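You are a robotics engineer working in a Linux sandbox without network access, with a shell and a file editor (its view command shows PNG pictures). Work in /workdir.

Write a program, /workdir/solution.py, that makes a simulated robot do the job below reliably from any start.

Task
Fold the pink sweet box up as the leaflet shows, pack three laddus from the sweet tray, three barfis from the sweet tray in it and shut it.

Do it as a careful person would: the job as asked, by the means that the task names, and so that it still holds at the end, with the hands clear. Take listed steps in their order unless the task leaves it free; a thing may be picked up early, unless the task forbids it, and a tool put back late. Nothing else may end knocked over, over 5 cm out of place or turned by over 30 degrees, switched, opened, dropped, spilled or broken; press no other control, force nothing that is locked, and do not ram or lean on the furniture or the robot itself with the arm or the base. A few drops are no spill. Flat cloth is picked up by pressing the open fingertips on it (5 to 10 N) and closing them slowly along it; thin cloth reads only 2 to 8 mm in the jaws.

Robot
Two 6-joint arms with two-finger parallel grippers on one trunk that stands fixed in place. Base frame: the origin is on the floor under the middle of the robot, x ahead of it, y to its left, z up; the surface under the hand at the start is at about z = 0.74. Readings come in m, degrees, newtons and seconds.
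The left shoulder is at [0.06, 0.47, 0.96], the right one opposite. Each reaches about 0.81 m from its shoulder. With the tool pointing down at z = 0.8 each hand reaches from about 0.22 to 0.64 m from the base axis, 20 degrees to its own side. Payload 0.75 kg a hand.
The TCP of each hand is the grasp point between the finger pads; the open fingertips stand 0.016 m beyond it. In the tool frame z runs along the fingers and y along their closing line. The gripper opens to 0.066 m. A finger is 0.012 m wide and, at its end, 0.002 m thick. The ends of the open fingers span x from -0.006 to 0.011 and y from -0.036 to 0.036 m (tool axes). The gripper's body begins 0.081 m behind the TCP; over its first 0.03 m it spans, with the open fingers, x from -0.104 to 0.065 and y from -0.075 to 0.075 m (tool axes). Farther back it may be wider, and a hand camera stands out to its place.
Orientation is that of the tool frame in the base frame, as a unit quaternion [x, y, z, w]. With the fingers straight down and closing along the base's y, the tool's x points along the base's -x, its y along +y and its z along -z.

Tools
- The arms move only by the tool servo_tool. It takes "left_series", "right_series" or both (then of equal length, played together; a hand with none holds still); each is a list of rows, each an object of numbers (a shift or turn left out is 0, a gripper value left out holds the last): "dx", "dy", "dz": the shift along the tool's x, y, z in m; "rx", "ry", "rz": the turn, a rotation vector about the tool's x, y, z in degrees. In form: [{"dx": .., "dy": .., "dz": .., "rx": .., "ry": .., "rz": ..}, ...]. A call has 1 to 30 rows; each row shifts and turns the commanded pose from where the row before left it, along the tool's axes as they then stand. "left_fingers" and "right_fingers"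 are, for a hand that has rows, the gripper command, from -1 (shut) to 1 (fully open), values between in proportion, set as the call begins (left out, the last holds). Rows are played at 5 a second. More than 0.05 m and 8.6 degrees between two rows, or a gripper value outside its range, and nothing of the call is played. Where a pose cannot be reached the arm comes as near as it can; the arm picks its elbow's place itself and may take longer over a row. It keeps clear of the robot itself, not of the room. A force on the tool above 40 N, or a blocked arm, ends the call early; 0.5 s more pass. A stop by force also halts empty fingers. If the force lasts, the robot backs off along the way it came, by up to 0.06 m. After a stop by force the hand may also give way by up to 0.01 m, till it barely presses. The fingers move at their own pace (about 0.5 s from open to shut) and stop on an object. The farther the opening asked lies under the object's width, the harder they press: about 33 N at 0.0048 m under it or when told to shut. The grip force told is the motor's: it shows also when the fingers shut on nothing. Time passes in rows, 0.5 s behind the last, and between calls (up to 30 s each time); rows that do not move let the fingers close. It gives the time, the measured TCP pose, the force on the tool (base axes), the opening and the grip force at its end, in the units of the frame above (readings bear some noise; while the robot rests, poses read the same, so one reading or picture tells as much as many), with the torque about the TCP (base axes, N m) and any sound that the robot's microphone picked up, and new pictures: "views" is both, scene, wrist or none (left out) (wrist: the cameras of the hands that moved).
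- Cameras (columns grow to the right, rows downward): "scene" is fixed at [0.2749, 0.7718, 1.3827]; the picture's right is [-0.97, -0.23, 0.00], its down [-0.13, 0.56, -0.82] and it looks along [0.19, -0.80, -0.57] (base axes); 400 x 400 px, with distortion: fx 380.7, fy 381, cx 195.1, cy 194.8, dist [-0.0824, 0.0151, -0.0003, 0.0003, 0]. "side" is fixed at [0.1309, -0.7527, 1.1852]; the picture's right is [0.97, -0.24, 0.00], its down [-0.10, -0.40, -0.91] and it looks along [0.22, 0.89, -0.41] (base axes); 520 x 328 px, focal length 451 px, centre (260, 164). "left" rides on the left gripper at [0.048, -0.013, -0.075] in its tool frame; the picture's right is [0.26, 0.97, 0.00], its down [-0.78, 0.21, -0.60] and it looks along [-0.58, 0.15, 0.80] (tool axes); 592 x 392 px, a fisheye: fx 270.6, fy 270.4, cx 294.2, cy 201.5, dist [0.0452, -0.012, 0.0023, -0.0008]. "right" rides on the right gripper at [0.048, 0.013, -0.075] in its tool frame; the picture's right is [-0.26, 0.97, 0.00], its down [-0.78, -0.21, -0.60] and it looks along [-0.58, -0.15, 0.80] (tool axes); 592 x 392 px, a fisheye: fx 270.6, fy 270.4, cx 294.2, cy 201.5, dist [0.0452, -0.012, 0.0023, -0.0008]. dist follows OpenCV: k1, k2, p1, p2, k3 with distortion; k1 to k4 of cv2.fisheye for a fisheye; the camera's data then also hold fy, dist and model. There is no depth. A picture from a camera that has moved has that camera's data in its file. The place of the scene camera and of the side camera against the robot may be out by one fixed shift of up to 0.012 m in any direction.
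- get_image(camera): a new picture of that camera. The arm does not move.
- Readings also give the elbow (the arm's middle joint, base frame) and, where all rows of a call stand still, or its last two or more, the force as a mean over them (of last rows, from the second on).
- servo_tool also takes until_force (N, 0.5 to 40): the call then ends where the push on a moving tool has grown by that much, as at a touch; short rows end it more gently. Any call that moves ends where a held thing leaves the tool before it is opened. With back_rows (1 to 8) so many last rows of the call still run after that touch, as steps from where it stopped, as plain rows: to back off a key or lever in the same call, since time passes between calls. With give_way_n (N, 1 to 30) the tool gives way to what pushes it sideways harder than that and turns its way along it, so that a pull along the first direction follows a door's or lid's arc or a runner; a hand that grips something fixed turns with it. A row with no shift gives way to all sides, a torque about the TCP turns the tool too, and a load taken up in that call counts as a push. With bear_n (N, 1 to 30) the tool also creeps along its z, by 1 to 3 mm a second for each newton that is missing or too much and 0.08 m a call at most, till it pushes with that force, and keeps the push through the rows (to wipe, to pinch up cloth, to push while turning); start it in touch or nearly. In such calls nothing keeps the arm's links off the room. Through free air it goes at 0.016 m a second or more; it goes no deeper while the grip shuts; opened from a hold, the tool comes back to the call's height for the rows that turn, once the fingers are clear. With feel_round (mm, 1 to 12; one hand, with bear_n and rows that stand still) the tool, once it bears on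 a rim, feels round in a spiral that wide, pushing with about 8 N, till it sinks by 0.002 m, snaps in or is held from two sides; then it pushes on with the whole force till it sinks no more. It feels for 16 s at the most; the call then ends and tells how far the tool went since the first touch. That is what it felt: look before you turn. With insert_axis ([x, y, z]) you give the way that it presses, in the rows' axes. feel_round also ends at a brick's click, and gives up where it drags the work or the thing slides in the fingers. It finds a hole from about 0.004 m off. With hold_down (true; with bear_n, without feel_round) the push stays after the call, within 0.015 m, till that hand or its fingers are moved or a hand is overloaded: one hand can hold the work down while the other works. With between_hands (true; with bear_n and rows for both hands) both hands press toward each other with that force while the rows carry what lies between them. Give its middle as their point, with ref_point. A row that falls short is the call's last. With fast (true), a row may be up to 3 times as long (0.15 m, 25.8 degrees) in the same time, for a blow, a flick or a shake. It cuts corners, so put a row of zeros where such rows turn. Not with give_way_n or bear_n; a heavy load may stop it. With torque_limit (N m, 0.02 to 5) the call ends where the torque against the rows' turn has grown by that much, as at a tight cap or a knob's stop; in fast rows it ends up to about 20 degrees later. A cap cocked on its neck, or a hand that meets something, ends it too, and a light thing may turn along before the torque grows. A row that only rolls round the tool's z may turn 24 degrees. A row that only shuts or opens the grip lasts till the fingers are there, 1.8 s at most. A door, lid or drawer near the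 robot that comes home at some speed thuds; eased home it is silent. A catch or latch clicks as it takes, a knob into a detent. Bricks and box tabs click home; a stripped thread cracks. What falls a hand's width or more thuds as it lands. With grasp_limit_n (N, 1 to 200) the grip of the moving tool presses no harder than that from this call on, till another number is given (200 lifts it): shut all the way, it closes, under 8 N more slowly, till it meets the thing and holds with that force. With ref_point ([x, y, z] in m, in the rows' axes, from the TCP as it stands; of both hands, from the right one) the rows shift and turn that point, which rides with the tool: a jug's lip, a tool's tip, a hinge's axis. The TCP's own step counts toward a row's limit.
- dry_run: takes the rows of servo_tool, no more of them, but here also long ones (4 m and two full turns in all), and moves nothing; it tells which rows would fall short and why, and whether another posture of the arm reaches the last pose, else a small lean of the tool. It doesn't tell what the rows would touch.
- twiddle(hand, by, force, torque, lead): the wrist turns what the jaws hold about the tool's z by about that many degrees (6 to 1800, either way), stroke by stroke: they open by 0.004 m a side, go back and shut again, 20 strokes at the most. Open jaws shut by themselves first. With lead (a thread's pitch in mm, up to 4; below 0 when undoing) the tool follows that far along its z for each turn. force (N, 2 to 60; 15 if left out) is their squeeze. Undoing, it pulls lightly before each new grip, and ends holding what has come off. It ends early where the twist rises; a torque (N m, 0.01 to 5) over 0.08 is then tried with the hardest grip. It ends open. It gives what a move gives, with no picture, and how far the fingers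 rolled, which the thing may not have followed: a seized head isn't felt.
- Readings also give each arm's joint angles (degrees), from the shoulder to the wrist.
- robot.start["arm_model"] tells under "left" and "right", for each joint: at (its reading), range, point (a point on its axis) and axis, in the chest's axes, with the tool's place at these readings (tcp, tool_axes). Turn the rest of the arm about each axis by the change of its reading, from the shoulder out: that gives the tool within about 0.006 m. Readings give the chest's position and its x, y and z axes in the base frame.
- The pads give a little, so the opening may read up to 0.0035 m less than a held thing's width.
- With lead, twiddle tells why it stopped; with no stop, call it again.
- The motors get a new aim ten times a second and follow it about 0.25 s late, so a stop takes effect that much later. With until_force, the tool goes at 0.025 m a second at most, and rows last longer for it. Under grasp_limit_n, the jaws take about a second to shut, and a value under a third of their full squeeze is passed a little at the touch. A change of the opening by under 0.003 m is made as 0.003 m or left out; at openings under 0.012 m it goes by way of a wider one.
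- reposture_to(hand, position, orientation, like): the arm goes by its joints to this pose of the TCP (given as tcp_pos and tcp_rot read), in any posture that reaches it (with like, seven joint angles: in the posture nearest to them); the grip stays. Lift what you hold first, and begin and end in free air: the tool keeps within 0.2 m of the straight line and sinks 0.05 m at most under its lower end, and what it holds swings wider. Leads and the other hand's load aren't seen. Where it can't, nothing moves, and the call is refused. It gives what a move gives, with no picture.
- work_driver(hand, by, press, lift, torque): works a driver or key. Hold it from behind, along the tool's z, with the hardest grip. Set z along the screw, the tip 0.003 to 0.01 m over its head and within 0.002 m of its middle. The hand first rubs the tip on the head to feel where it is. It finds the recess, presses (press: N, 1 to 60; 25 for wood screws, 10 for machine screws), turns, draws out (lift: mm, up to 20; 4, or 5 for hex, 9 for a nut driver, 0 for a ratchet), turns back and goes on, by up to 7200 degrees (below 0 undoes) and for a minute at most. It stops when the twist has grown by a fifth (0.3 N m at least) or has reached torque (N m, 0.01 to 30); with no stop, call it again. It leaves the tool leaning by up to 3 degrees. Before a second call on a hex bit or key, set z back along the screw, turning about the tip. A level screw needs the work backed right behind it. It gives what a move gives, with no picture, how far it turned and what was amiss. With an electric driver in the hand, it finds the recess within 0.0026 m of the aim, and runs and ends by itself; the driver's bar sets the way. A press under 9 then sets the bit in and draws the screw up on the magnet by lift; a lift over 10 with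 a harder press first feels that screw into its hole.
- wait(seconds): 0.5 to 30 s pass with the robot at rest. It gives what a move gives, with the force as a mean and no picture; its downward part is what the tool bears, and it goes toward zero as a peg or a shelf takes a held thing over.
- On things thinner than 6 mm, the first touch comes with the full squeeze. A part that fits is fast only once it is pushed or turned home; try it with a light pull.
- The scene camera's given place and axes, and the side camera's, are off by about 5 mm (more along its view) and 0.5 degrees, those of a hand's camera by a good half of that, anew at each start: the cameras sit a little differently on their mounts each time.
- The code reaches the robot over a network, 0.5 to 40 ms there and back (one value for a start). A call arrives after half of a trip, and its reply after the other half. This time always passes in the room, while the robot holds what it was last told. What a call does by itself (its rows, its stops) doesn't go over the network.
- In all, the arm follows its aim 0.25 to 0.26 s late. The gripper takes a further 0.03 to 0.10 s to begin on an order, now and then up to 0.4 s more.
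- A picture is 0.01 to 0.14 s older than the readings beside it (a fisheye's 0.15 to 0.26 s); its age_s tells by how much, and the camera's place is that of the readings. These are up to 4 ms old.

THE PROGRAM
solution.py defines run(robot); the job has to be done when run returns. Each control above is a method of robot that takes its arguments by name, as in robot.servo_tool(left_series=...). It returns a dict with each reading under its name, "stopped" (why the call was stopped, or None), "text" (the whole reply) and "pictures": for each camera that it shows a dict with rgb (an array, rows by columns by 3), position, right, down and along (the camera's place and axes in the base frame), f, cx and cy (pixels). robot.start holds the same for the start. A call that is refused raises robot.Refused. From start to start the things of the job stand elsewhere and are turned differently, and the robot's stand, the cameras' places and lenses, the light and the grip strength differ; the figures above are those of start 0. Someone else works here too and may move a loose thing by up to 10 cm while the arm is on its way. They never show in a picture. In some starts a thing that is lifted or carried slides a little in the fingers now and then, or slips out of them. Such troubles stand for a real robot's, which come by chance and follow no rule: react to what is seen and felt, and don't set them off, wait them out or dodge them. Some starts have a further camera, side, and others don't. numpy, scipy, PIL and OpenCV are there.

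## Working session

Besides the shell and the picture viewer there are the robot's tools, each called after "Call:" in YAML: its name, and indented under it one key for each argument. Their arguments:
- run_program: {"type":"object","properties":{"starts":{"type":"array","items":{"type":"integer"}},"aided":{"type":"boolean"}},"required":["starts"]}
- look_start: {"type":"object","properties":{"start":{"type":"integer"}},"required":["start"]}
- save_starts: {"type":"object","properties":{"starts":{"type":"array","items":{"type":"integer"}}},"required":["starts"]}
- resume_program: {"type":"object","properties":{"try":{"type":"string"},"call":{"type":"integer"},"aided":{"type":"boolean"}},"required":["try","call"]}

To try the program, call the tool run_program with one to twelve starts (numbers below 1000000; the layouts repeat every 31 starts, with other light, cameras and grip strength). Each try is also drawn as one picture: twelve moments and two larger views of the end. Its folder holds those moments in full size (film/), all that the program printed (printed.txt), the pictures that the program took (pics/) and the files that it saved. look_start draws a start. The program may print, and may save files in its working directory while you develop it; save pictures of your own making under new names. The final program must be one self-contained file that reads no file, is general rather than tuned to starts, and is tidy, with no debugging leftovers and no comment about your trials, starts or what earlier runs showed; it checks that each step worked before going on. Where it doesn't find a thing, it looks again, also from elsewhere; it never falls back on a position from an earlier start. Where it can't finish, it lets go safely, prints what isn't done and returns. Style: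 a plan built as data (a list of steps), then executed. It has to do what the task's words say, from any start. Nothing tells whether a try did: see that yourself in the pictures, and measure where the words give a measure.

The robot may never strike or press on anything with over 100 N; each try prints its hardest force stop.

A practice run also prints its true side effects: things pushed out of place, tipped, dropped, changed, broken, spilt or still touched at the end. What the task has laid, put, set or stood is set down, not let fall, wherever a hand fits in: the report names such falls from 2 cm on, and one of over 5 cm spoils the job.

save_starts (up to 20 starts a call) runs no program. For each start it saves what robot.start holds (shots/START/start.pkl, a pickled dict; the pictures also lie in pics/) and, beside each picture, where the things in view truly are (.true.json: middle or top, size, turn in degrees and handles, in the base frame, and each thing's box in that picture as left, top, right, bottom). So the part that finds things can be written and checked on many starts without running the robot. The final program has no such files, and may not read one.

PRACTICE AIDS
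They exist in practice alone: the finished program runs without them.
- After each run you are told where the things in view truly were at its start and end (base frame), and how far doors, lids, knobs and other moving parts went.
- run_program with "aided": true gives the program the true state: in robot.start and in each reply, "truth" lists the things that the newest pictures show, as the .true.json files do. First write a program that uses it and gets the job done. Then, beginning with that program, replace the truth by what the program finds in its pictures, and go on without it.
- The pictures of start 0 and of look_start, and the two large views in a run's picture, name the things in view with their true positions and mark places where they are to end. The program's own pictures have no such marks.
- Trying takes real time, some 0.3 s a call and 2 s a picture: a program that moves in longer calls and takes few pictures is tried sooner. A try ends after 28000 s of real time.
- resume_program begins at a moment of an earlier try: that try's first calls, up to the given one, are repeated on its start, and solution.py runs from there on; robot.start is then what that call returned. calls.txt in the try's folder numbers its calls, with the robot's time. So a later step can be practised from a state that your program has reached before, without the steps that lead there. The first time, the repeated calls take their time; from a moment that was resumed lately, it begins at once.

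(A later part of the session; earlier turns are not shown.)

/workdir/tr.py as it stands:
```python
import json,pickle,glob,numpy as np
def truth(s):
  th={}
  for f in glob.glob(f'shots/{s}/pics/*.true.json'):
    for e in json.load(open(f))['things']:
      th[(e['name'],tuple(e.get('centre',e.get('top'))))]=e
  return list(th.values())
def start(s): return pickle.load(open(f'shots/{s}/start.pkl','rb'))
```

View /workdir/v/all1.png

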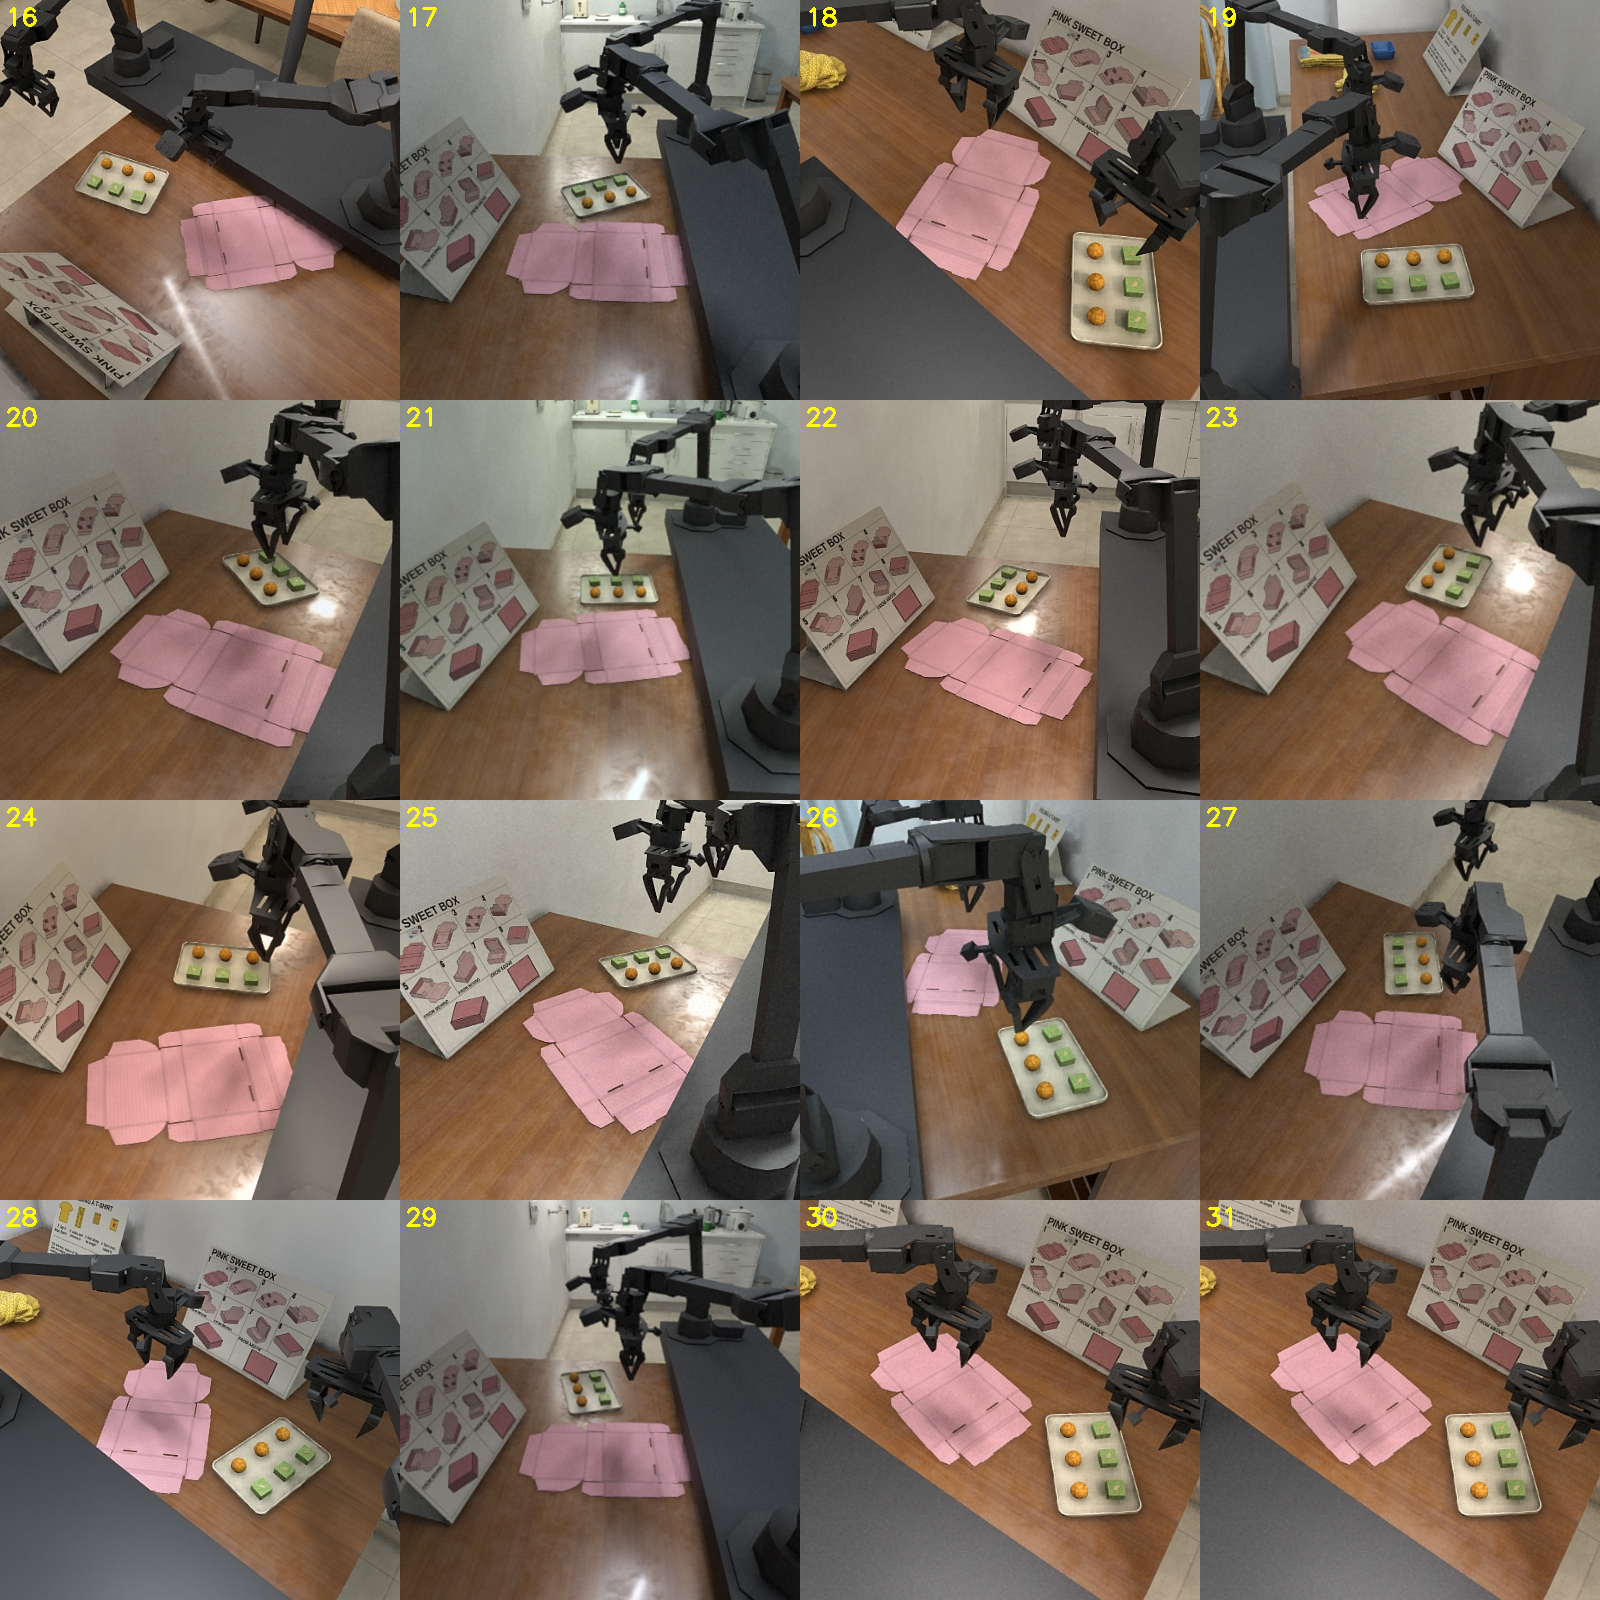

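```bash
cd /workdir; python3 -c "
from tr import *
import collections
acc=collections.defaultdict(list)
for s in range(31):
  th=truth(s)
  b=[e for e in th if e['name']=='pink sweet box'][0]
  ax=[e for e in th if e['name']=='pink sweet box front wall']
  c=np.array(b['centre']); y=np.radians(b['yaw'])
  R=np.array([[np.cos(y),-np.sin(y),0],[np.sin(y),np.cos(y),0],[0,0,1]])
  for e in th:
    if e['name'].startswith('pink sweet box ') and 'pivot' in e:
      acc[e['name']].append(np.r_[R.T@(np.array(e['centre'])-c),R.T@(np.array(e['pivot'])-c),R.T@np.array(e['axis']),e['shut_open'],e['now'],R.T@(np.array(e['handles'][0])-c) if 'handles' in e else [0,0,0]])
    if e['name']=='pink sweet box inside': acc['in'].append(R.T@(np.array(e['top'])-c))
np.set_printoptions(suppress=True,precision=4,linewidth=200)
for k,v in acc.items(): print(k,len(v),np.mean(v,0)); 
for s in range(31):
  th=truth(s)
  print([(e['name'][0],e['size'],e['centre'][2]) for e in th if e['name'] in('laddu','barfi')][::3], start(s)['left_tcp_pos'],start(s)['right_tcp_pos'],start(s)['left_opening'])
"
```

```text
in 31 [-0.0001  0.0018  0.002 ]
pink sweet box front wall 31 [ 0.     -0.0918  0.     -0.0001 -0.0691  0.     -1.0003  0.0001  0.     90.      0.      0.      0.      0.      0.    ]
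pink sweet box wall top 27 [-0.     -0.1176  0.     -0.0001 -0.1141  0.     -1.0005  0.0002  0.     90.      0.      0.      0.      0.      0.    ]
pink sweet box inner wall 25 [ 0.     -0.143   0.     -0.     -0.1208  0.     -1.0005  0.0005  0.     90.      0.      0.     -0.0001 -0.1572  0.    ]
pink sweet box left front ear 15 [-0.1141 -0.0942  0.     -0.115  -0.0656  0.     -0.9997  0.0002  0.     90.      0.      0.     -0.1051 -0.1165  0.    ]
pink sweet box left side 18 [-0.1143  0.0002  0.     -0.0915  0.0001  0.      0.0006  0.9998  0.     90.      0.      0.      0.      0.      0.    ]
pink sweet box right front ear 26 [ 0.114  -0.0941  0.      0.1147 -0.0657  0.     -1.0005 -0.0003  0.     90.      0.      0.      0.1098 -0.1165  0.    ]
pink sweet box right side 26 [ 0.114   0.0001  0.      0.0915  0.0001  0.      0.0006 -1.0007  0.     90.      0.      0.      0.      0.      0.    ]
pink sweet box right back ear 19 [ 0.1138  0.0912  0.      0.1147  0.0657  0.      1.0011  0.0001  0.     90.      0.      0.      0.1098  0.1103  0.    ]
pink sweet box back wall 24 [ 0.0001  0.0918  0.      0.0001  0.0691  0.      1.0005 -0.0006  0.     90.      0.      0.      0.      0.      0.    ]
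pink sweet box left back ear 7 [-0.1138  0.0915  0.     -0.1148  0.0658  0.      0.9993 -0.0023  0.     90.      0.      0.     -0.1047  0.1104  0.    ]
pink sweet box lid 4 [-0.      0.1779  0.      0.0001  0.114   0.      0.9994  0.0007  0.     90.      0.      0.      0.      0.      0.    ]
pink sweet box right lid wing 4 [ 0.1035  0.1811  0.      0.0868  0.1785  0.      0.0012 -0.9998  0.     90.      0.      0.      0.1157  0.1912  0.    ]
[('l', [0.036, 0.036, 0.033], 0.76), ('b', [0.036, 0.036, 0.02], 0.754)] [0.2797, 0.0703, 1.057] [0.3368, -0.2465, 1.019] 0.0659
[('l', [0.036, 0.036, 0.033], 0.76), ('b', [0.036, 0.036, 0.02], 0.754)] [0.3225, 0.1438, 1.0547] [0.3304, -0.1227, 1.0509] 0.066
[('l', [0.036, 0.036, 0.033], 0.76), ('b', [0.036, 0.036, 0.02], 0.754)] [0.347, 0.0611, 0.9936] [0.3551, -0.2202, 1.0703] 0.0661
[('l', [0.036, 0.036, 0.033], 0.76), ('b', [0.036, 0.036, 0.02], 0.754)] [0.4204, 0.2392, 1.0051] [0.3903, -0.145, 0.9775] 0.0659
[('l', [0.036, 0.036, 0.033], 0.76), ('b', [0.036, 0.036, 0.02], 0.754)] [0.34, 0.0944, 1.009] [0.3456, -0.234, 1.0184] 0.0659
[('l', [0.036, 0.036, 0.033], 0.76), ('b', [0.036, 0.036, 0.02], 0.754)] [0.3501, 0.0348, 1.0003] [0.4176, -0.3365, 1.0004] 0.0659
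[('l', [0.036, 0.036, 0.033], 0.76), ('b', [0.036, 0.036, 0.02], 0.754)] [0.2604, 0.1265, 1.071] [0.3308, -0.1221, 1.0175] 0.066
[('l', [0.036, 0.036, 0.033], 0.76), ('b', [0.036, 0.036, 0.02], 0.754)] [0.3373, 0.1036, 0.9819] [0.3406, -0.2422, 1.0221] 0.0661
[('l', [0.036, 0.036, 0.033], 0.76), ('b', [0.036, 0.036, 0.02], 0.754)] [0.3318, 0.1191, 1.0093] [0.3293, -0.1263, 1.0274] 0.066
[('l', [0.036, 0.036, 0.033], 0.76), ('b', [0.036, 0.036, 0.02], 0.754)] [0.2755, 0.0851, 1.0728] [0.3181, -0.1533, 1.0327] 0.066
[('l', [0.036, 0.036, 0.033], 0.76), ('b', [0.036, 0.036, 0.02], 0.754)] [0.3256, 0.1366, 1.0326] [0.3201, -0.1493, 1.0637] 0.066
[('l', [0.036, 0.036, 0.033], 0.76), ('b', [0.036, 0.036, 0.02], 0.754)] [0.317, 0.156, 1.0208] [0.3586, -0.2143, 1.0439] 0.0661
[('l', [0.036, 0.036, 0.033], 0.76), ('b', [0.036, 0.036, 0.02], 0.754)] [0.344, 0.0758, 1.0135] [0.4234, -0.2991, 0.9979] 0.0659
[('l', [0.036, 0.036, 0.033], 0.76), ('b', [0.036, 0.036, 0.02], 0.754)] [0.3846, 0.2526, 1.0093] [0.3354, -0.1072, 1.0072] 0.0659
[('l', [0.036, 0.036, 0.033], 0.76), ('b', [0.036, 0.036, 0.02], 0.754)] [0.3275, 0.1325, 1.0507] [0.3182, -0.1516, 1.0387] 0.0661
[('l', [0.036, 0.036, 0.033], 0.76), ('b', [0.036, 0.036, 0.02], 0.754)] [0.3553, 0.2191, 0.9805] [0.325, -0.1369, 1.0212] 0.066
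[('l', [0.036, 0.036, 0.033], 0.76), ('b', [0.036, 0.036, 0.02], 0.754)] [0.3451, 0.0702, 1.0098] [0.4739, -0.3558, 1.0097] 0.0661
[('l', [0.036, 0.036, 0.033], 0.76), ('b', [0.036, 0.036, 0.02], 0.754)] [0.3512, 0.0276, 1.0125] [0.3634, -0.2861, 0.9833] 0.066
[('l', [0.036, 0.036, 0.033], 0.76), ('b', [0.036, 0.036, 0.02], 0.754)] [0.3465, 0.2339, 1.0657] [0.3424, -0.083, 1.0176] 0.066
[('l', [0.036, 0.036, 0.033], 0.76), ('b', [0.036, 0.036, 0.02], 0.754)] [0.3687, 0.1962, 0.9932] [0.3347, -0.1097, 1.0068] 0.066
[('l', [0.036, 0.036, 0.033], 0.76), ('b', [0.036, 0.036, 0.02], 0.754)] [0.3414, 0.087, 0.9825] [0.3581, -0.2139, 1.0335] 0.066
[('l', [0.036, 0.036, 0.033], 0.76), ('b', [0.036, 0.036, 0.02], 0.754)] [0.3825, 0.1657, 0.987] [0.3329, -0.1157, 0.9893] 0.0659
[('l', [0.036, 0.036, 0.033], 0.76), ('b', [0.036, 0.036, 0.02], 0.754)] [0.2749, 0.0872, 1.0626] [0.3372, -0.2462, 1.0618] 0.066
[('l', [0.036, 0.036, 0.033], 0.76), ('b', [0.036, 0.036, 0.02], 0.754)] [0.3398, 0.0958, 1.0387] [0.3632, -0.2034, 0.9751] 0.0659
[('l', [0.036, 0.036, 0.033], 0.76), ('b', [0.036, 0.036, 0.02], 0.754)] [0.2716, 0.0992, 1.0733] [0.3095, -0.1706, 1.0669] 0.0659
[('l', [0.036, 0.036, 0.033], 0.76), ('b', [0.036, 0.036, 0.02], 0.754)] [0.3229, 0.1438, 1.0509] [0.2807, -0.0673, 1.0695] 0.0659
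[('l', [0.036, 0.036, 0.033], 0.76), ('b', [0.036, 0.036, 0.02], 0.754)] [0.3513, 0.0266, 1.0077] [0.3361, -0.4095, 1.0589] 0.066
[('l', [0.036, 0.036, 0.033], 0.76), ('b', [0.036, 0.036, 0.02], 0.754)] [0.2835, 0.0528, 1.0424] [0.4024, -0.2883, 1.0418] 0.066
[('l', [0.036, 0.036, 0.033], 0.76), ('b', [0.036, 0.036, 0.02], 0.754)] [0.3363, 0.1059, 0.9936] [0.4125, -0.2462, 1.015] 0.066
[('l', [0.036, 0.036, 0.033], 0.76), ('b', [0.036, 0.036, 0.02], 0.754)] [0.3345, 0.1118, 0.9976] [0.4053, -0.2204, 0.9797] 0.0659
[('l', [0.036, 0.036, 0.033], 0.76), ('b', [0.036, 0.036, 0.02], 0.754)] [0.3277, 0.1315, 1.0177] [0.3946, -0.2061, 0.9812] 0.066
```

```bash
cd /workdir; cat > solution.py <<'E'
import numpy as np, os, sys, pickle
from scipy.spatial.transform import Rotation as Rot
def pose(r,h): return np.array(r[h+'_tcp_pos']),Rot.from_quat(r[h+'_tcp_rot']).as_matrix()
def rows_to(p,R,p1,R1,step=0.03,ang=6):
    rv=Rot.from_matrix(R.T@R1).as_rotvec()
    n=max(1,int(np.ceil(max(np.linalg.norm(p1-p)/step,np.degrees(np.linalg.norm(rv))/ang))))
    out=[]
    for i in range(n):
        Ri=R@Rot.from_rotvec(rv*i/n).as_matrix()
        d=Ri.T@(p1-p)/n; w=np.degrees(rv/n)
        out.append(dict(dx=d[0],dy=d[1],dz=d[2],rx=w[0],ry=w[1],rz=w[2]))
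    return [{k:float(v) for k,v in r.items()} for r in out]
D=np.diag([-1.,1,-1])
def run(robot):
    print(os.getcwd(), os.listdir('.'), os.path.exists('/workdir/tr.py'))
    print([m for m in dir(robot) if not m.startswith('_')])
    r=robot.start
    print(r.get('truth'))
    cmd={h:pose(r,h) for h in('left','right')}
    def go(h,p,R,**k):
        rows=rows_to(*cmd[h],np.array(p),R)
        r=robot.servo_tool(**{h+'_series':rows},**k)
        cmd[h]=(np.array(p),R)
        q,Q=pose(r,h)
        print(h,'cmd',p,'err',np.round(q-p,4),np.round(Rot.from_matrix(Q@R.T).as_rotvec(degrees=True),2),r['clock'],r['stopped'],r[h+'_wrist_force'])
        return r
    Ry=lambda a:Rot.from_euler('y',a,degrees=True).as_matrix()
    Rz=lambda a:Rot.from_euler('z',a,degrees=True).as_matrix()
    r=go('left',[0.45,0.12,0.98],D,views='both'); print(r['text'])
    r=go('left',[0.58,0.12,0.95],D,views='wrist')
    r=go('left',[0.62,0.12,0.92],D,views='wrist')
    r=go('left',[0.63,0.20,0.92],D,views='wrist')
    r=go('left',[0.63,0.05,0.92],D,views='wrist')
    r=go('left',[0.63,0.05,0.92],D)
    r=go('left',[0.63,0.05,0.92],D)
    r=go('left',[0.45,0.05,0.92],D)
    r=go('left',[0.45,0.05,0.92],D)
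    r=go('left',[0.45,0.05,0.90],D)
    r=go('left',[0.45,0.05,0.92],D)
    r=robot.dry_run(left_series=[dict(dx=-0.4)]); print(r)
E
```

```text
(no output)
```

Call:
run_program:
  starts: [0]
  aided: true

```text
start 0: the program ran to its end; ended at 12 s after 12 calls; force stops 0; side effects: none; picture: runs/003_start0/film.png
truly, at the start (base frame, m): pink sweet box middle [0.381, 0.105, 0.741], turned -58.0 degrees; laddu middle [0.314, -0.228, 0.76], turned -97.0 degrees; pink sweet box inside top [0.383, 0.106, 0.743], turned -58.0 degrees; laddu middle [0.464, -0.22, 0.76], turned -177.0 degrees; laddu middle [0.389, -0.224, 0.76], turned -137.0 degrees; barfi middle [0.46, -0.144, 0.754], turned 89.0 degrees; barfi middle [0.385, -0.148, 0.754], turned 94.0 degrees; barfi middle [0.31, -0.152, 0.754], turned 99.0 degrees; sweet tray middle [0.387, -0.186, 0.747], turned 93.0 degrees; pink sweet box front wall middle [0.304, 0.056, 0.741], turned to -0.0 degrees (shut 90.0, open 0.0); pink sweet box wall top middle [0.282, 0.043, 0.741], turned to -0.0 degrees (shut 90.0, open 0.0); pink sweet box inner wall middle [0.26, 0.029, 0.741], turned to 0.0 degrees (shut 90.0, open 0.0); pink sweet box left front ear middle [0.241, 0.152, 0.741], turned to -0.0 degrees (shut 90.0, open 0.0); pink sweet box left side middle [0.321, 0.202, 0.741], turned to 0.0 degrees (shut 90.0, open 0.0); pink sweet box right front ear middle [0.362, -0.041, 0.741], turned to -0.0 degrees (shut 90.0, open 0.0); pink sweet box right side middle [0.442, 0.008, 0.741], turned to 0.0 degrees (shut 90.0, open 0.0)
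truly, at the end (base frame, m): pink sweet box middle [0.381, 0.105, 0.741], turned -58.0 degrees; laddu middle [0.314, -0.228, 0.76], turned -97.0 degrees; pink sweet box inside top [0.383, 0.106, 0.743], turned -58.0 degrees; laddu middle [0.464, -0.22, 0.76], turned -177.0 degrees; laddu middle [0.389, -0.224, 0.76], turned -137.0 degrees; barfi middle [0.46, -0.144, 0.754], turned 89.0 degrees; barfi middle [0.385, -0.148, 0.754], turned 94.0 degrees; barfi middle [0.31, -0.152, 0.754], turned 99.0 degrees; pink sweet box left side middle [0.321, 0.202, 0.741], turned to 0.0 degrees (shut 90.0, open 0.0); pink sweet box front wall middle [0.304, 0.056, 0.741], turned to -0.0 degrees (shut 90.0, open 0.0); pink sweet box left front ear middle [0.241, 0.152, 0.741], turned to -0.0 degrees (shut 90.0, open 0.0); pink sweet box wall top middle [0.282, 0.043, 0.741], turned to -0.0 degrees (shut 90.0, open 0.0); pink sweet box back wall middle [0.459, 0.154, 0.741], turned to -0.0 degrees (shut 90.0, open 0.0); pink sweet box left back ear middle [0.398, 0.25, 0.741], turned to 0.0 degrees (shut 90.0, open 0.0); pink sweet box inner wall middle [0.26, 0.029, 0.741], turned to 0.0 degrees (shut 90.0, open 0.0); pink sweet box right side middle [0.442, 0.008, 0.741], turned to 0.0 degrees (shut 90.0, open 0.0)
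truly, parts that move: pink sweet box front wall turns from 90 (shut) to 0 (open) degrees: -0 at the start, -0 to -0 on the way, -0 at the end; pink sweet box wall top turns from 90 (shut) to 0 (open) degrees: -0 at the start, -0 to -0 on the way, -0 at the end; pink sweet box inner wall turns from 90 (shut) to 0 (open) degrees: 0 at the start, 0 to 0 on the way, 0 at the end; pink sweet box left front ear turns from 90 (shut) to 0 (open) degrees: -0 at the start, -0 to -0 on the way, -0 at the end; pink sweet box left side turns from 90 (shut) to 0 (open) degrees: 0 at the start, 0 to 0 on the way, 0 at the end; pink sweet box right front ear turns from 90 (shut) to 0 (open) degrees: -0 at the start, -0 to -0 on the way, -0 at the end; pink sweet box right side turns from 90 (shut) to 0 (open) degrees: 0 at the start, 0 to 0 on the way, 0 at the end; pink sweet box back wall turns from 90 (shut) to 0 (open) degrees: -0 at the start, -0 to -0 on the way, -0 at the end
[0.036, 0.036, 0.033], 'yaw': -97.0, 'tilt': 0, 'foot_top_z': [0.744, 0.777]}, {'name': 'pink sweet box inside', 'top': [0.383, 0.106, 0.743], 'size': [0.156, 0.101], 'yaw': -58.0}, {'name': 'laddu', 'centre': [0.464, -0.22, 0.76], 'size': [0.036, 0.036, 0.033], 'yaw': -177.0, 'tilt': 0, 'foot_top_z': [0.744, 0.777]}, {'name': 'laddu', 'centre': [0.389, -0.224, 0.76], 'size': [0.036, 0.036, 0.033], 'yaw': -137.0, 'tilt': 0, 'foot_top_z': [0.744, 0.777]}, {'name': 'barfi', 'centre': [0.46, -0.144, 0.754], 'size': [0.036, 0.036, 0.02], 'yaw': 89.0, 'tilt': 0, 'foot_top_z': [0.744, 0.764]}, {'name': 'barfi', 'centre': [0.385, -0.148, 0.754], 'size': [0.036, 0.036, 0.02], 'yaw': 94.0, 'tilt': 0, 'foot_top_z': [0.744, 0.764]}, {'name': 'barfi', 'centre': [0.31, -0.152, 0.754], 'size': [0.036, 0.036, 0.02], 'yaw':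 99.0, 'tilt': 0, 'foot_top_z': [0.744, 0.764]}, {'name': 'pink sweet box left side', 'centre': [0.321, 0.202, 0.741], 'moves': 'turns', 'axis': [0.85, 0.53, 0.0], 'pivot': [0.333, 0.183, 0.741], 'now': 0.0, 'shut_open': [90.0, 0.0]}, {'name': 'pink sweet box front wall', 'centre': [0.304, 0.056, 0.741], 'moves': 'turns', 'axis': [-0.53, 0.85, 0.0], 'pivot': [0.323, 0.069, 0.741], 'now': -0.0, 'shut_open': [90.0, 0.0]}, {'name': 'pink sweet box left front ear', 'centre': [0.241, 0.152, 0.741], 'handles': [[0.227, 0.132, 0.741]], 'moves': 'turns', 'axis': [-0.53, 0.85, 0.0], 'pivot': [0.265, 0.168, 0.741], 'now': -0.0, 'shut_open': [90.0, 0.0]}, {'name': 'pink sweet box wall top', 'centre': [0.282, 0.043, 0.741], 'moves': 'turns', 'axis': [-0.53, 0.85, 0.0], 'pivot': [0.285, 0.045, 0.741], 'now': -0.0, 'shut_open': [90.0, 0.0]}, {'name': 'pink sweet box back wall', 'centre': [0.459, 0.154, 0.741], 'moves': 'turns', 'axis': [0.53, -0.85, 0.0], 'pivot': [0.44, 0.142, 0.741], 'now': -0.0, 'shut_open': [90.0, 0.0]}, {'name': 'pink sweet box left back ear', 'centre': [0.398, 0.25, 0.741], 'handles': [[0.419, 0.253, 0.741]], 'moves': 'turns', 'axis': [0.53, -0.85, 0.0], 'pivot': [0.376, 0.237, 0.741], 'now': 0.0, 'shut_open': [90.0, 0.0]}, {'name': 'pink sweet box inner wall', 'centre': [0.26, 0.029, 0.741], 'handles': [[0.248, 0.022, 0.741]], 'moves': 'turns', 'axis': [-0.53, 0.85, 0.0], 'pivot': [0.279, 0.041, 0.741], 'now': 0.0, 'shut_open': [90.0, 0.0]}, {'name': 'pink sweet box right side', 'centre': [0.442, 0.008, 0.741], 'moves': 'turns', 'axis': [-0.85, -0.53, 0.0], 'pivot': [0.43, 0.028, 0.741], 'now': 0.0, 'shut_open': [90.0, 0.0]}], 'pictures': {}}
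```

```bash
cd /workdir; ls -R runs/003_start0 | head -60; cut -c1-400 runs/003_start0/printed.txt; cat runs/003_start0/calls.txt | cut -c1-200
```

```text
runs/003_start0:
calls.txt
film
film.png
pics
printed.txt
solution.py

runs/003_start0/film:
00_0s.png
01_0s.png
02_2s.png
03_2s.png
04_2s.png
05_2s.png
06_8s.png
07_8s.png
08_8s.png
09_8s.png
10_12s.png
11_12s.png

runs/003_start0/pics:
000_left.json
000_left.png
000_right.json
000_right.png
000_scene.json
000_scene.png
000_side.json
000_side.png
001_left.json
001_left.png
001_scene.json
001_scene.png
002_left.json
002_left.png
003_left.json
003_left.png
004_left.json
004_left.png
005_left.json
005_left.png
/workdir/runs/003_start0 ['.link', 'solution.py', 'printed.txt', 'pics'] True
['Refused', 'start']
[{'name': 'pink sweet box', 'centre': [0.381, 0.105, 0.741], 'size': [0.183, 0.138, 0.003], 'yaw': -58.0, 'tilt': 0, 'foot_top_z': [0.74, 0.743]}, {'name': 'laddu', 'centre': [0.314, -0.228, 0.76], 'size': [0.036, 0.036, 0.033], 'yaw': -97.0, 'tilt': 0, 'foot_top_z': [0.744, 0.777]}, {'name': 'pink sweet box inside', 'top': [0.383, 0.106, 0.743], 'size': [0.156, 0.101], 'yaw': -58.0}, {'name': 'la
left cmd [0.45, 0.12, 0.98] err [-0.0003  0.0021  0.0013] [0.   0.46 0.34] 1.9 None [-3.1, 3.2, -1.4]
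clock: 1.9
left_tcp_pos: [0.4497, 0.1221, 0.9813]
left_tcp_rot: [-0.003, 1.0, 0.0, -0.004]
left_wrist_force: [-3.1, 3.2, -1.4]
left_wrist_torque: [0.0, -0.02, 0.0]
left_opening: 0.0659
left_grip_force: 0.0
left_joint angles: [41.6, 35.7, 0.0, 51.9, 0.3, 92.7, 41.9]
left_elbow: [0.2271, 0.321, 1.169]
right_tcp_pos: [0.3368, -0.2465, 1.019]
right_tcp_rot: [-0.002, 1.0, -0.004, -0.004]
right_wrist_force: [0.4, 1.2, -0.3]
right_wrist_torque: [-0.02, 0.02, -0.02]
right_opening: 0.0659
right_grip_force: 0.0
right_joint angles: [38.9, 0.3, 0.0, 97.6, 0.0, 82.9, 38.7]
right_elbow: [0.1081, -0.432, 1.26]
left joints allow a turn about the tool's z of: [210.0, -130.0]
chest position: [0.0001, 0.0001, 0.9601]
chest axes: [[1.0, 0.0, 0.0], [0.0, 1.0, 0.0], [0.0, 0.0, 1.0]]
left cmd [0.58, 0.12, 0.95] err [-0.0709  0.0025  0.0142] [0.11 0.69 0.23] 3.1 None [-1.3, 1.0, 1.4]
left cmd [0.62, 0.12, 0.92] err [-0.1085  0.0005  0.042 ] [-0.34  0.23  0.11] 3.8 None [0.2, 0.3, -0.5]
left cmd [0.63, 0.2, 0.92] err [-0.1077  0.0028  0.0309] [0.23 1.38 0.57] 5.0 None [5.0, -2.9, 0.6]
left cmd [0.63, 0.05, 0.92] err [-0.1113  0.0821  0.0404] [-0.11  0.69  0.  ] 6.1 None [-0.9, 0.6, 0.4]
left cmd [0.63, 0.05, 0.92] err [-0.1109  0.0818  0.04  ] [-0.23  0.69  0.  ] 6.9 None [-0.2, -0.6, 0.5]
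left cmd [0.63, 0.05, 0.92] err [-0.1108  0.0818  0.0401] [-0.23  0.57  0.  ] 7.6 None [-0.4, -0.1, -0.1]
left cmd [0.45, 0.05, 0.92] err [-0.1094  0.0806  0.0372] [ 0.34  0.57 -0.11] 9.5 None [1.6, -2.9, -0.2]
left cmd [0.45, 0.05, 0.92] err [-0.1097  0.0811  0.0367] [ 0.34  0.57 -0.11] 10.2 None [2.6, -2.8, 0.0]
left cmd [0.45, 0.05, 0.9] err [-0.1098  0.0812  0.0445] [-0.34  0.   -0.11] 10.9 None [0.6, -1.3, 0.8]
left cmd [0.45, 0.05, 0.92] err [-0.1108  0.0824  0.0334] [0.57 0.69 0.11] 11.7 None [0.1, 0.5, -1.8]
{'stopped': None, 'text': 'left hand would fall short: row 1 (row 1: the arm is stretched; short by 0.221 m and 0.0 degrees; no clear posture reaches the last pose from here)', 'left hand would fall short': 'row 1 (row 1: the arm is stretched; short by 0.221 m and 0.0 degrees; no clear posture reaches the last pose from here)', 'truth': [{'name': 'pink sweet box', 'centre': [0.381, 0.105, 0.741], 
1 1.9 s servo_tool
2 3.1 s servo_tool
3 3.8 s servo_tool
4 5.0 s servo_tool
5 6.1 s servo_tool
6 6.9 s servo_tool
7 7.6 s servo_tool
8 9.5 s servo_tool
9 10.2 s servo_tool
10 10.9 s servo_tool
11 11.7 s servo_tool
12 11.7 s dry_run
```

```bash
cd /workdir; cat > cam.py <<'E'
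import json,cv2,numpy as np
def load(path):
    c=json.load(open(path[:-4]+'.json')); c['rgb']=cv2.imread(path)[:,:,::-1].copy(); return c
def project(c,P):
    P=np.asarray(P,float)-np.array(c['position'])
    x=P@np.array(c['right']); y=P@np.array(c['down']); z=P@np.array(c['along'])
    f=c['f']; fy=c.get('fy',f); k=c.get('dist')
    if c.get('model')=='fisheye':
        r=np.hypot(x,y)+1e-12; t=np.arctan2(r,z)
        td=t*(1+k[0]*t**2+k[1]*t**4+k[2]*t**6+k[3]*t**8)
        u,v=x/r*td,y/r*td
    else:
        u,v=x/z,y/z
        if k is not None:
            r2=u*u+v*v; g=1+k[0]*r2+k[1]*r2*r2+k[4]*r2**3
            u,v=u*g+2*k[2]*u*v+k[3]*(r2+2*u*u), v*g+k[2]*(r2+2*v*v)+2*k[3]*u*v
    return np.stack([f*u+c['cx'],fy*v+c['cy']],-1)
def pinhole(c,target,fov=60,size=(1200,900),up=(0,0,1)):
    a=np.array(target,float)-np.array(c['position']); a/=np.linalg.norm(a)
    r=np.cross(a,up); r/=np.linalg.norm(r); d=np.cross(a,r)
    W,H=size; f=W/2/np.tan(np.radians(fov/2))
    u,v=np.meshgrid((np.arange(W)-W/2)/f,(np.arange(H)-H/2)/f)
    P=np.array(c['position'])+a+u[...,None]*r+v[...,None]*d
    m=project(c,P).astype(np.float32)
    return cv2.remap(c['rgb'],m[...,0],m[...,1],cv2.INTER_CUBIC)
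def ortho(c,x0,x1,y0,y1,z,res=0.001):
    X,Y=np.meshgrid(np.arange(x1,x0,-res),np.arange(y1,y0,-res),indexing='ij')
    m=project(c,np.stack([X,Y,np.full_like(X,z)],-1)).astype(np.float32)
    return cv2.remap(c['rgb'],m[...,0],m[...,1],cv2.INTER_CUBIC)
def save(p,im): cv2.imwrite(p,im[:,:,::-1])
E
python3 -c "
from cam import *
c=load('runs/003_start0/pics/003_left.png')
save('v/a.png',pinhole(c,[0.72,0.12,0.85],fov=70))
"
```

```text
(no output)
```

View /workdir/v/a.png

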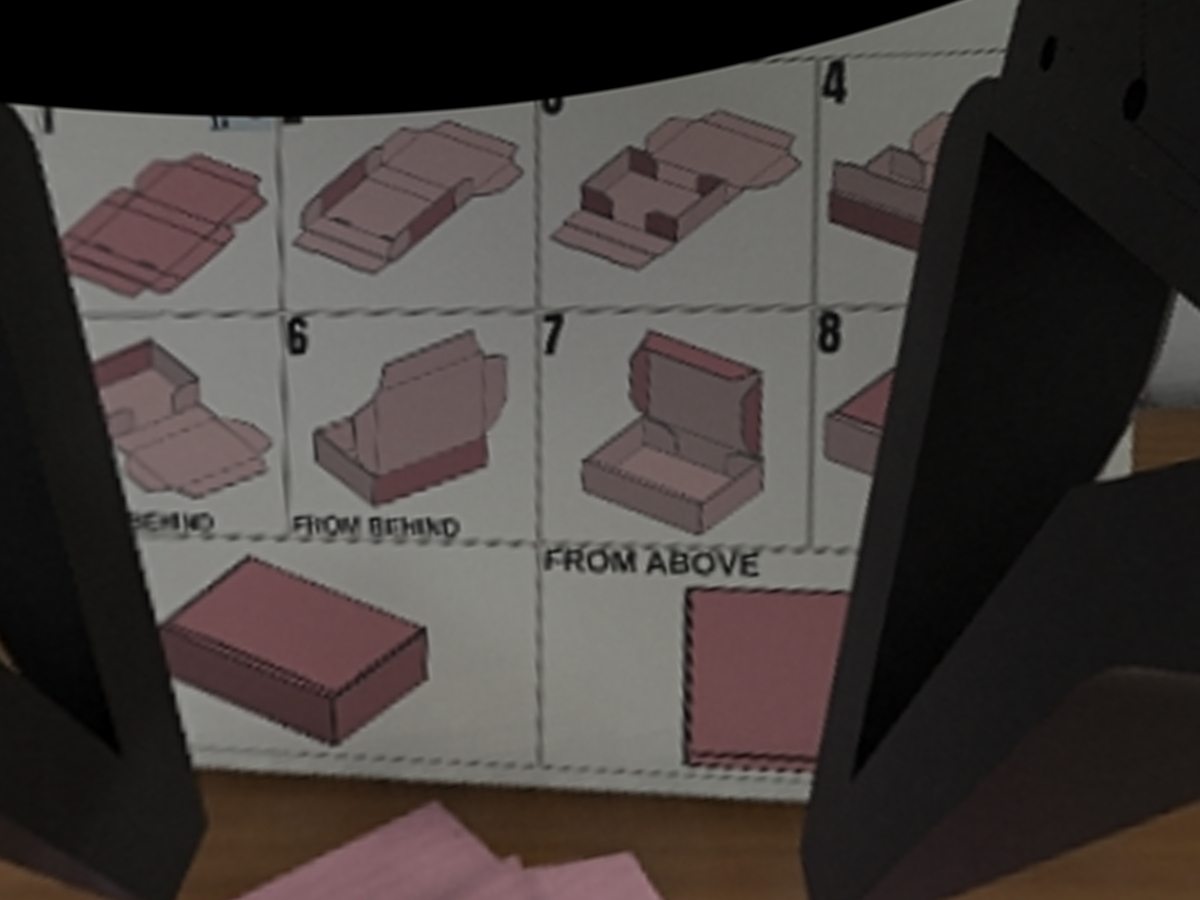

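```bash
cd /workdir; python3 -m pip list 2>/dev/null | head -30; which gcc g++ cc clang
cat > ex.py <<'E'
import numpy as np, pickle
from scipy.spatial.transform import Rotation as Rot
np.set_printoptions(suppress=True,precision=4,linewidth=200)
LOG=open('log.txt','w')
def log(*a): print(*a,file=LOG,flush=True)
def pose(r,h): return np.array(r[h+'_tcp_pos']),Rot.from_quat(r[h+'_tcp_rot']).as_matrix()
D=np.diag([-1.,1,-1])
Rx=lambda a:Rot.from_euler('x',a,degrees=True).as_matrix()
Ry=lambda a:Rot.from_euler('y',a,degrees=True).as_matrix()
Rz=lambda a:Rot.from_euler('z',a,degrees=True).as_matrix()
def rows_to(p,R,p1,R1,step=0.03,ang=7,n=None):
    rv=Rot.from_matrix(R.T@R1).as_rotvec()
    n=n or max(1,int(np.ceil(max(np.linalg.norm(p1-p)/step,np.degrees(np.linalg.norm(rv))/ang))))
    out=[]
    for i in range(n):
        Ri=R@Rot.from_rotvec(rv*i/n).as_matrix()
        d=Ri.T@(p1-p)/n; w=np.degrees(rv/n)
        out.append(dict(dx=d[0],dy=d[1],dz=d[2],rx=w[0],ry=w[1],rz=w[2]))
    return [{k:float(v) for k,v in r.items()} for r in out]
class X:
    def __init__(s,robot):
        s.robot=robot; s.r=robot.start; s.cmd={h:pose(s.r,h) for h in('left','right')}; s.hist=[]
    def go(s,h,p,R=None,step=0.03,n=None,**k):
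        p=np.array(p,float); R=s.cmd[h][1] if R is None else R
        rows=rows_to(*s.cmd[h],p,R,step=step,n=n)
        if 'f' in k: k[h+'_fingers']=k.pop('f')
        while len(rows)>30:
            s.robot.servo_tool(**{h+'_series':rows[:30]}); rows=rows[30:]
        r=s.r=s.robot.servo_tool(**{h+'_series':rows},**k)
        s.cmd[h]=(p,R); q,Q=pose(r,h)
        log(h[0],'cmd',p,'err',np.round((q-p)*1e3,1),np.round(Rot.from_matrix(Q@R.T).as_rotvec(degrees=True),1),'t',r['clock'],r['stopped'] or '',r[h+'_wrist_force'],r[h+'_opening'],[k for k in r if 'short' in k or 'sound' in k] or '')
        s.hist.append((h,p,R,{k:v for k,v in r.items() if k!='pictures'}))
        return r
    def dump(s): pickle.dump(s.hist,open('hist.pkl','wb'))
E
cat > solution.py <<'E'
import sys; sys.path.insert(0,'/workdir')
from ex import *
def run(robot):
    x=X(robot)
    # finger pictures: right hand looks at left hand
    x.go('left',[0.35,0.10,0.95],D)
    RR=Rx(75)@Rz(90)@D
    x.go('right',[0.35,-0.06,0.93],Rx(45)@Rz(90)@D)
    x.go('right',[0.35,-0.0,0.95],Rx(60)@Rz(90)@D)
    robot.get_image(camera='right')
    x.go('left',[0.35,0.10,0.95],Rz(-90)@D,views='both'); robot.get_image(camera='right')
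    x.go('left',[0.35,0.10,0.95],Rz(-90)@D,f=-1,n=4,views='wrist'); robot.get_image(camera='right')
    x.go('left',[0.35,0.10,0.95],Rz(0)@D); robot.get_image(camera='right')
    x.go('left',[0.35,0.10,0.95],Rz(90)@D); robot.get_image(camera='right')
    x.go('right',[0.35,-0.25,1.0],D)
    # blank pictures
    x.go('left',[0.38,0.10,0.88],Rz(32)@D,views='wrist')
    x.go('left',[0.31,0.05,0.84],Rz(32)@D,views='wrist')
    x.go('left',[0.49,0.18,0.86],Rz(32)@D,views='wrist')
    x.go('left',[0.40,0.12,0.86],Rz(32)@Ry(20)@D,views='wrist')
    x.go('left',[0.35,0.10,0.85],Rz(32)@D)
    p=np.array([0.35,0.10,0.85])
    for ax in range(3):
      for sg in (1,-1):
        for i in range(6):
            p=p+sg*0.002*np.eye(3)[ax]; x.go('left',p)
    x.dump()
E
```

```text
which: no gcc in (/usr/local/sbin:/usr/local/bin:/usr/sbin:/usr/bin:/sbin:/bin)
which: no g++ in (/usr/local/sbin:/usr/local/bin:/usr/sbin:/usr/bin:/sbin:/bin)
which: no cc in (/usr/local/sbin:/usr/local/bin:/usr/sbin:/usr/bin:/sbin:/bin)
which: no clang in (/usr/local/sbin:/usr/local/bin:/usr/sbin:/usr/bin:/sbin:/bin)
```

Call:
run_program:
  starts: [0]

```text
start 0: the program ran to its end; ended at 56 s after 54 calls; force stops 0; side effects: none; picture: runs/004_start0/film.png
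truly, at the start (base frame, m): pink sweet box middle [0.381, 0.105, 0.741], turned -58.0 degrees; laddu middle [0.314, -0.228, 0.76], turned -97.0 degrees; pink sweet box inside top [0.383, 0.106, 0.743], turned -58.0 degrees; laddu middle [0.464, -0.22, 0.76], turned -177.0 degrees; laddu middle [0.389, -0.224, 0.76], turned -137.0 degrees; barfi middle [0.46, -0.144, 0.754], turned 89.0 degrees; barfi middle [0.385, -0.148, 0.754], turned 94.0 degrees; barfi middle [0.31, -0.152, 0.754], turned 99.0 degrees; sweet tray middle [0.387, -0.186, 0.747], turned 93.0 degrees; pink sweet box front wall middle [0.304, 0.056, 0.741], turned to -0.0 degrees (shut 90.0, open 0.0); pink sweet box wall top middle [0.282, 0.043, 0.741], turned to -0.0 degrees (shut 90.0, open 0.0); pink sweet box inner wall middle [0.26, 0.029, 0.741], turned to 0.0 degrees (shut 90.0, open 0.0); pink sweet box left front ear middle [0.241, 0.152, 0.741], turned to -0.0 degrees (shut 90.0, open 0.0); pink sweet box left side middle [0.321, 0.202, 0.741], turned to 0.0 degrees (shut 90.0, open 0.0); pink sweet box right front ear middle [0.362, -0.041, 0.741], turned to -0.0 degrees (shut 90.0, open 0.0); pink sweet box right side middle [0.442, 0.008, 0.741], turned to 0.0 degrees (shut 90.0, open 0.0)
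truly, at the end (base frame, m): pink sweet box middle [0.381, 0.105, 0.741], turned -58.0 degrees; laddu middle [0.314, -0.228, 0.76], turned -97.0 degrees; pink sweet box inside top [0.383, 0.106, 0.743], turned -58.0 degrees; laddu middle [0.464, -0.22, 0.76], turned -177.0 degrees; laddu middle [0.389, -0.224, 0.76], turned -137.0 degrees; barfi middle [0.46, -0.144, 0.754], turned 89.0 degrees; barfi middle [0.385, -0.148, 0.754], turned 94.0 degrees; barfi middle [0.31, -0.152, 0.754], turned 99.0 degrees; pink sweet box front wall middle [0.304, 0.056, 0.741], turned to -0.0 degrees (shut 90.0, open 0.0); pink sweet box wall top middle [0.282, 0.043, 0.741], turned to -0.0 degrees (shut 90.0, open 0.0); pink sweet box left side middle [0.321, 0.202, 0.741], turned to 0.0 degrees (shut 90.0, open 0.0); pink sweet box inner wall middle [0.26, 0.029, 0.741], turned to 0.0 degrees (shut 90.0, open 0.0); pink sweet box back wall middle [0.459, 0.154, 0.741], turned to -0.0 degrees (shut 90.0, open 0.0); pink sweet box left front ear middle [0.241, 0.152, 0.741], turned to -0.0 degrees (shut 90.0, open 0.0); pink sweet box right side middle [0.442, 0.008, 0.741], turned to 0.0 degrees (shut 90.0, open 0.0); pink sweet box right front ear middle [0.362, -0.041, 0.741], turned to -0.0 degrees (shut 90.0, open 0.0)
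truly, parts that move: pink sweet box front wall turns from 90 (shut) to 0 (open) degrees: -0 at the start, -0 to -0 on the way, -0 at the end; pink sweet box wall top turns from 90 (shut) to 0 (open) degrees: -0 at the start, -0 to -0 on the way, -0 at the end; pink sweet box inner wall turns from 90 (shut) to 0 (open) degrees: 0 at the start, 0 to 0 on the way, 0 at the end; pink sweet box left front ear turns from 90 (shut) to 0 (open) degrees: -0 at the start, -0 to -0 on the way, -0 at the end; pink sweet box left side turns from 90 (shut) to 0 (open) degrees: 0 at the start, 0 to 0 on the way, 0 at the end; pink sweet box right front ear turns from 90 (shut) to 0 (open) degrees: -0 at the start, -0 to -0 on the way, -0 at the end; pink sweet box right side turns from 90 (shut) to 0 (open) degrees: 0 at the start, 0 to 0 on the way, 0 at the end; pink sweet box back wall turns from 90 (shut) to 0 (open) degrees: -0 at the start, -0 to -0 on the way, -0 at the end
```

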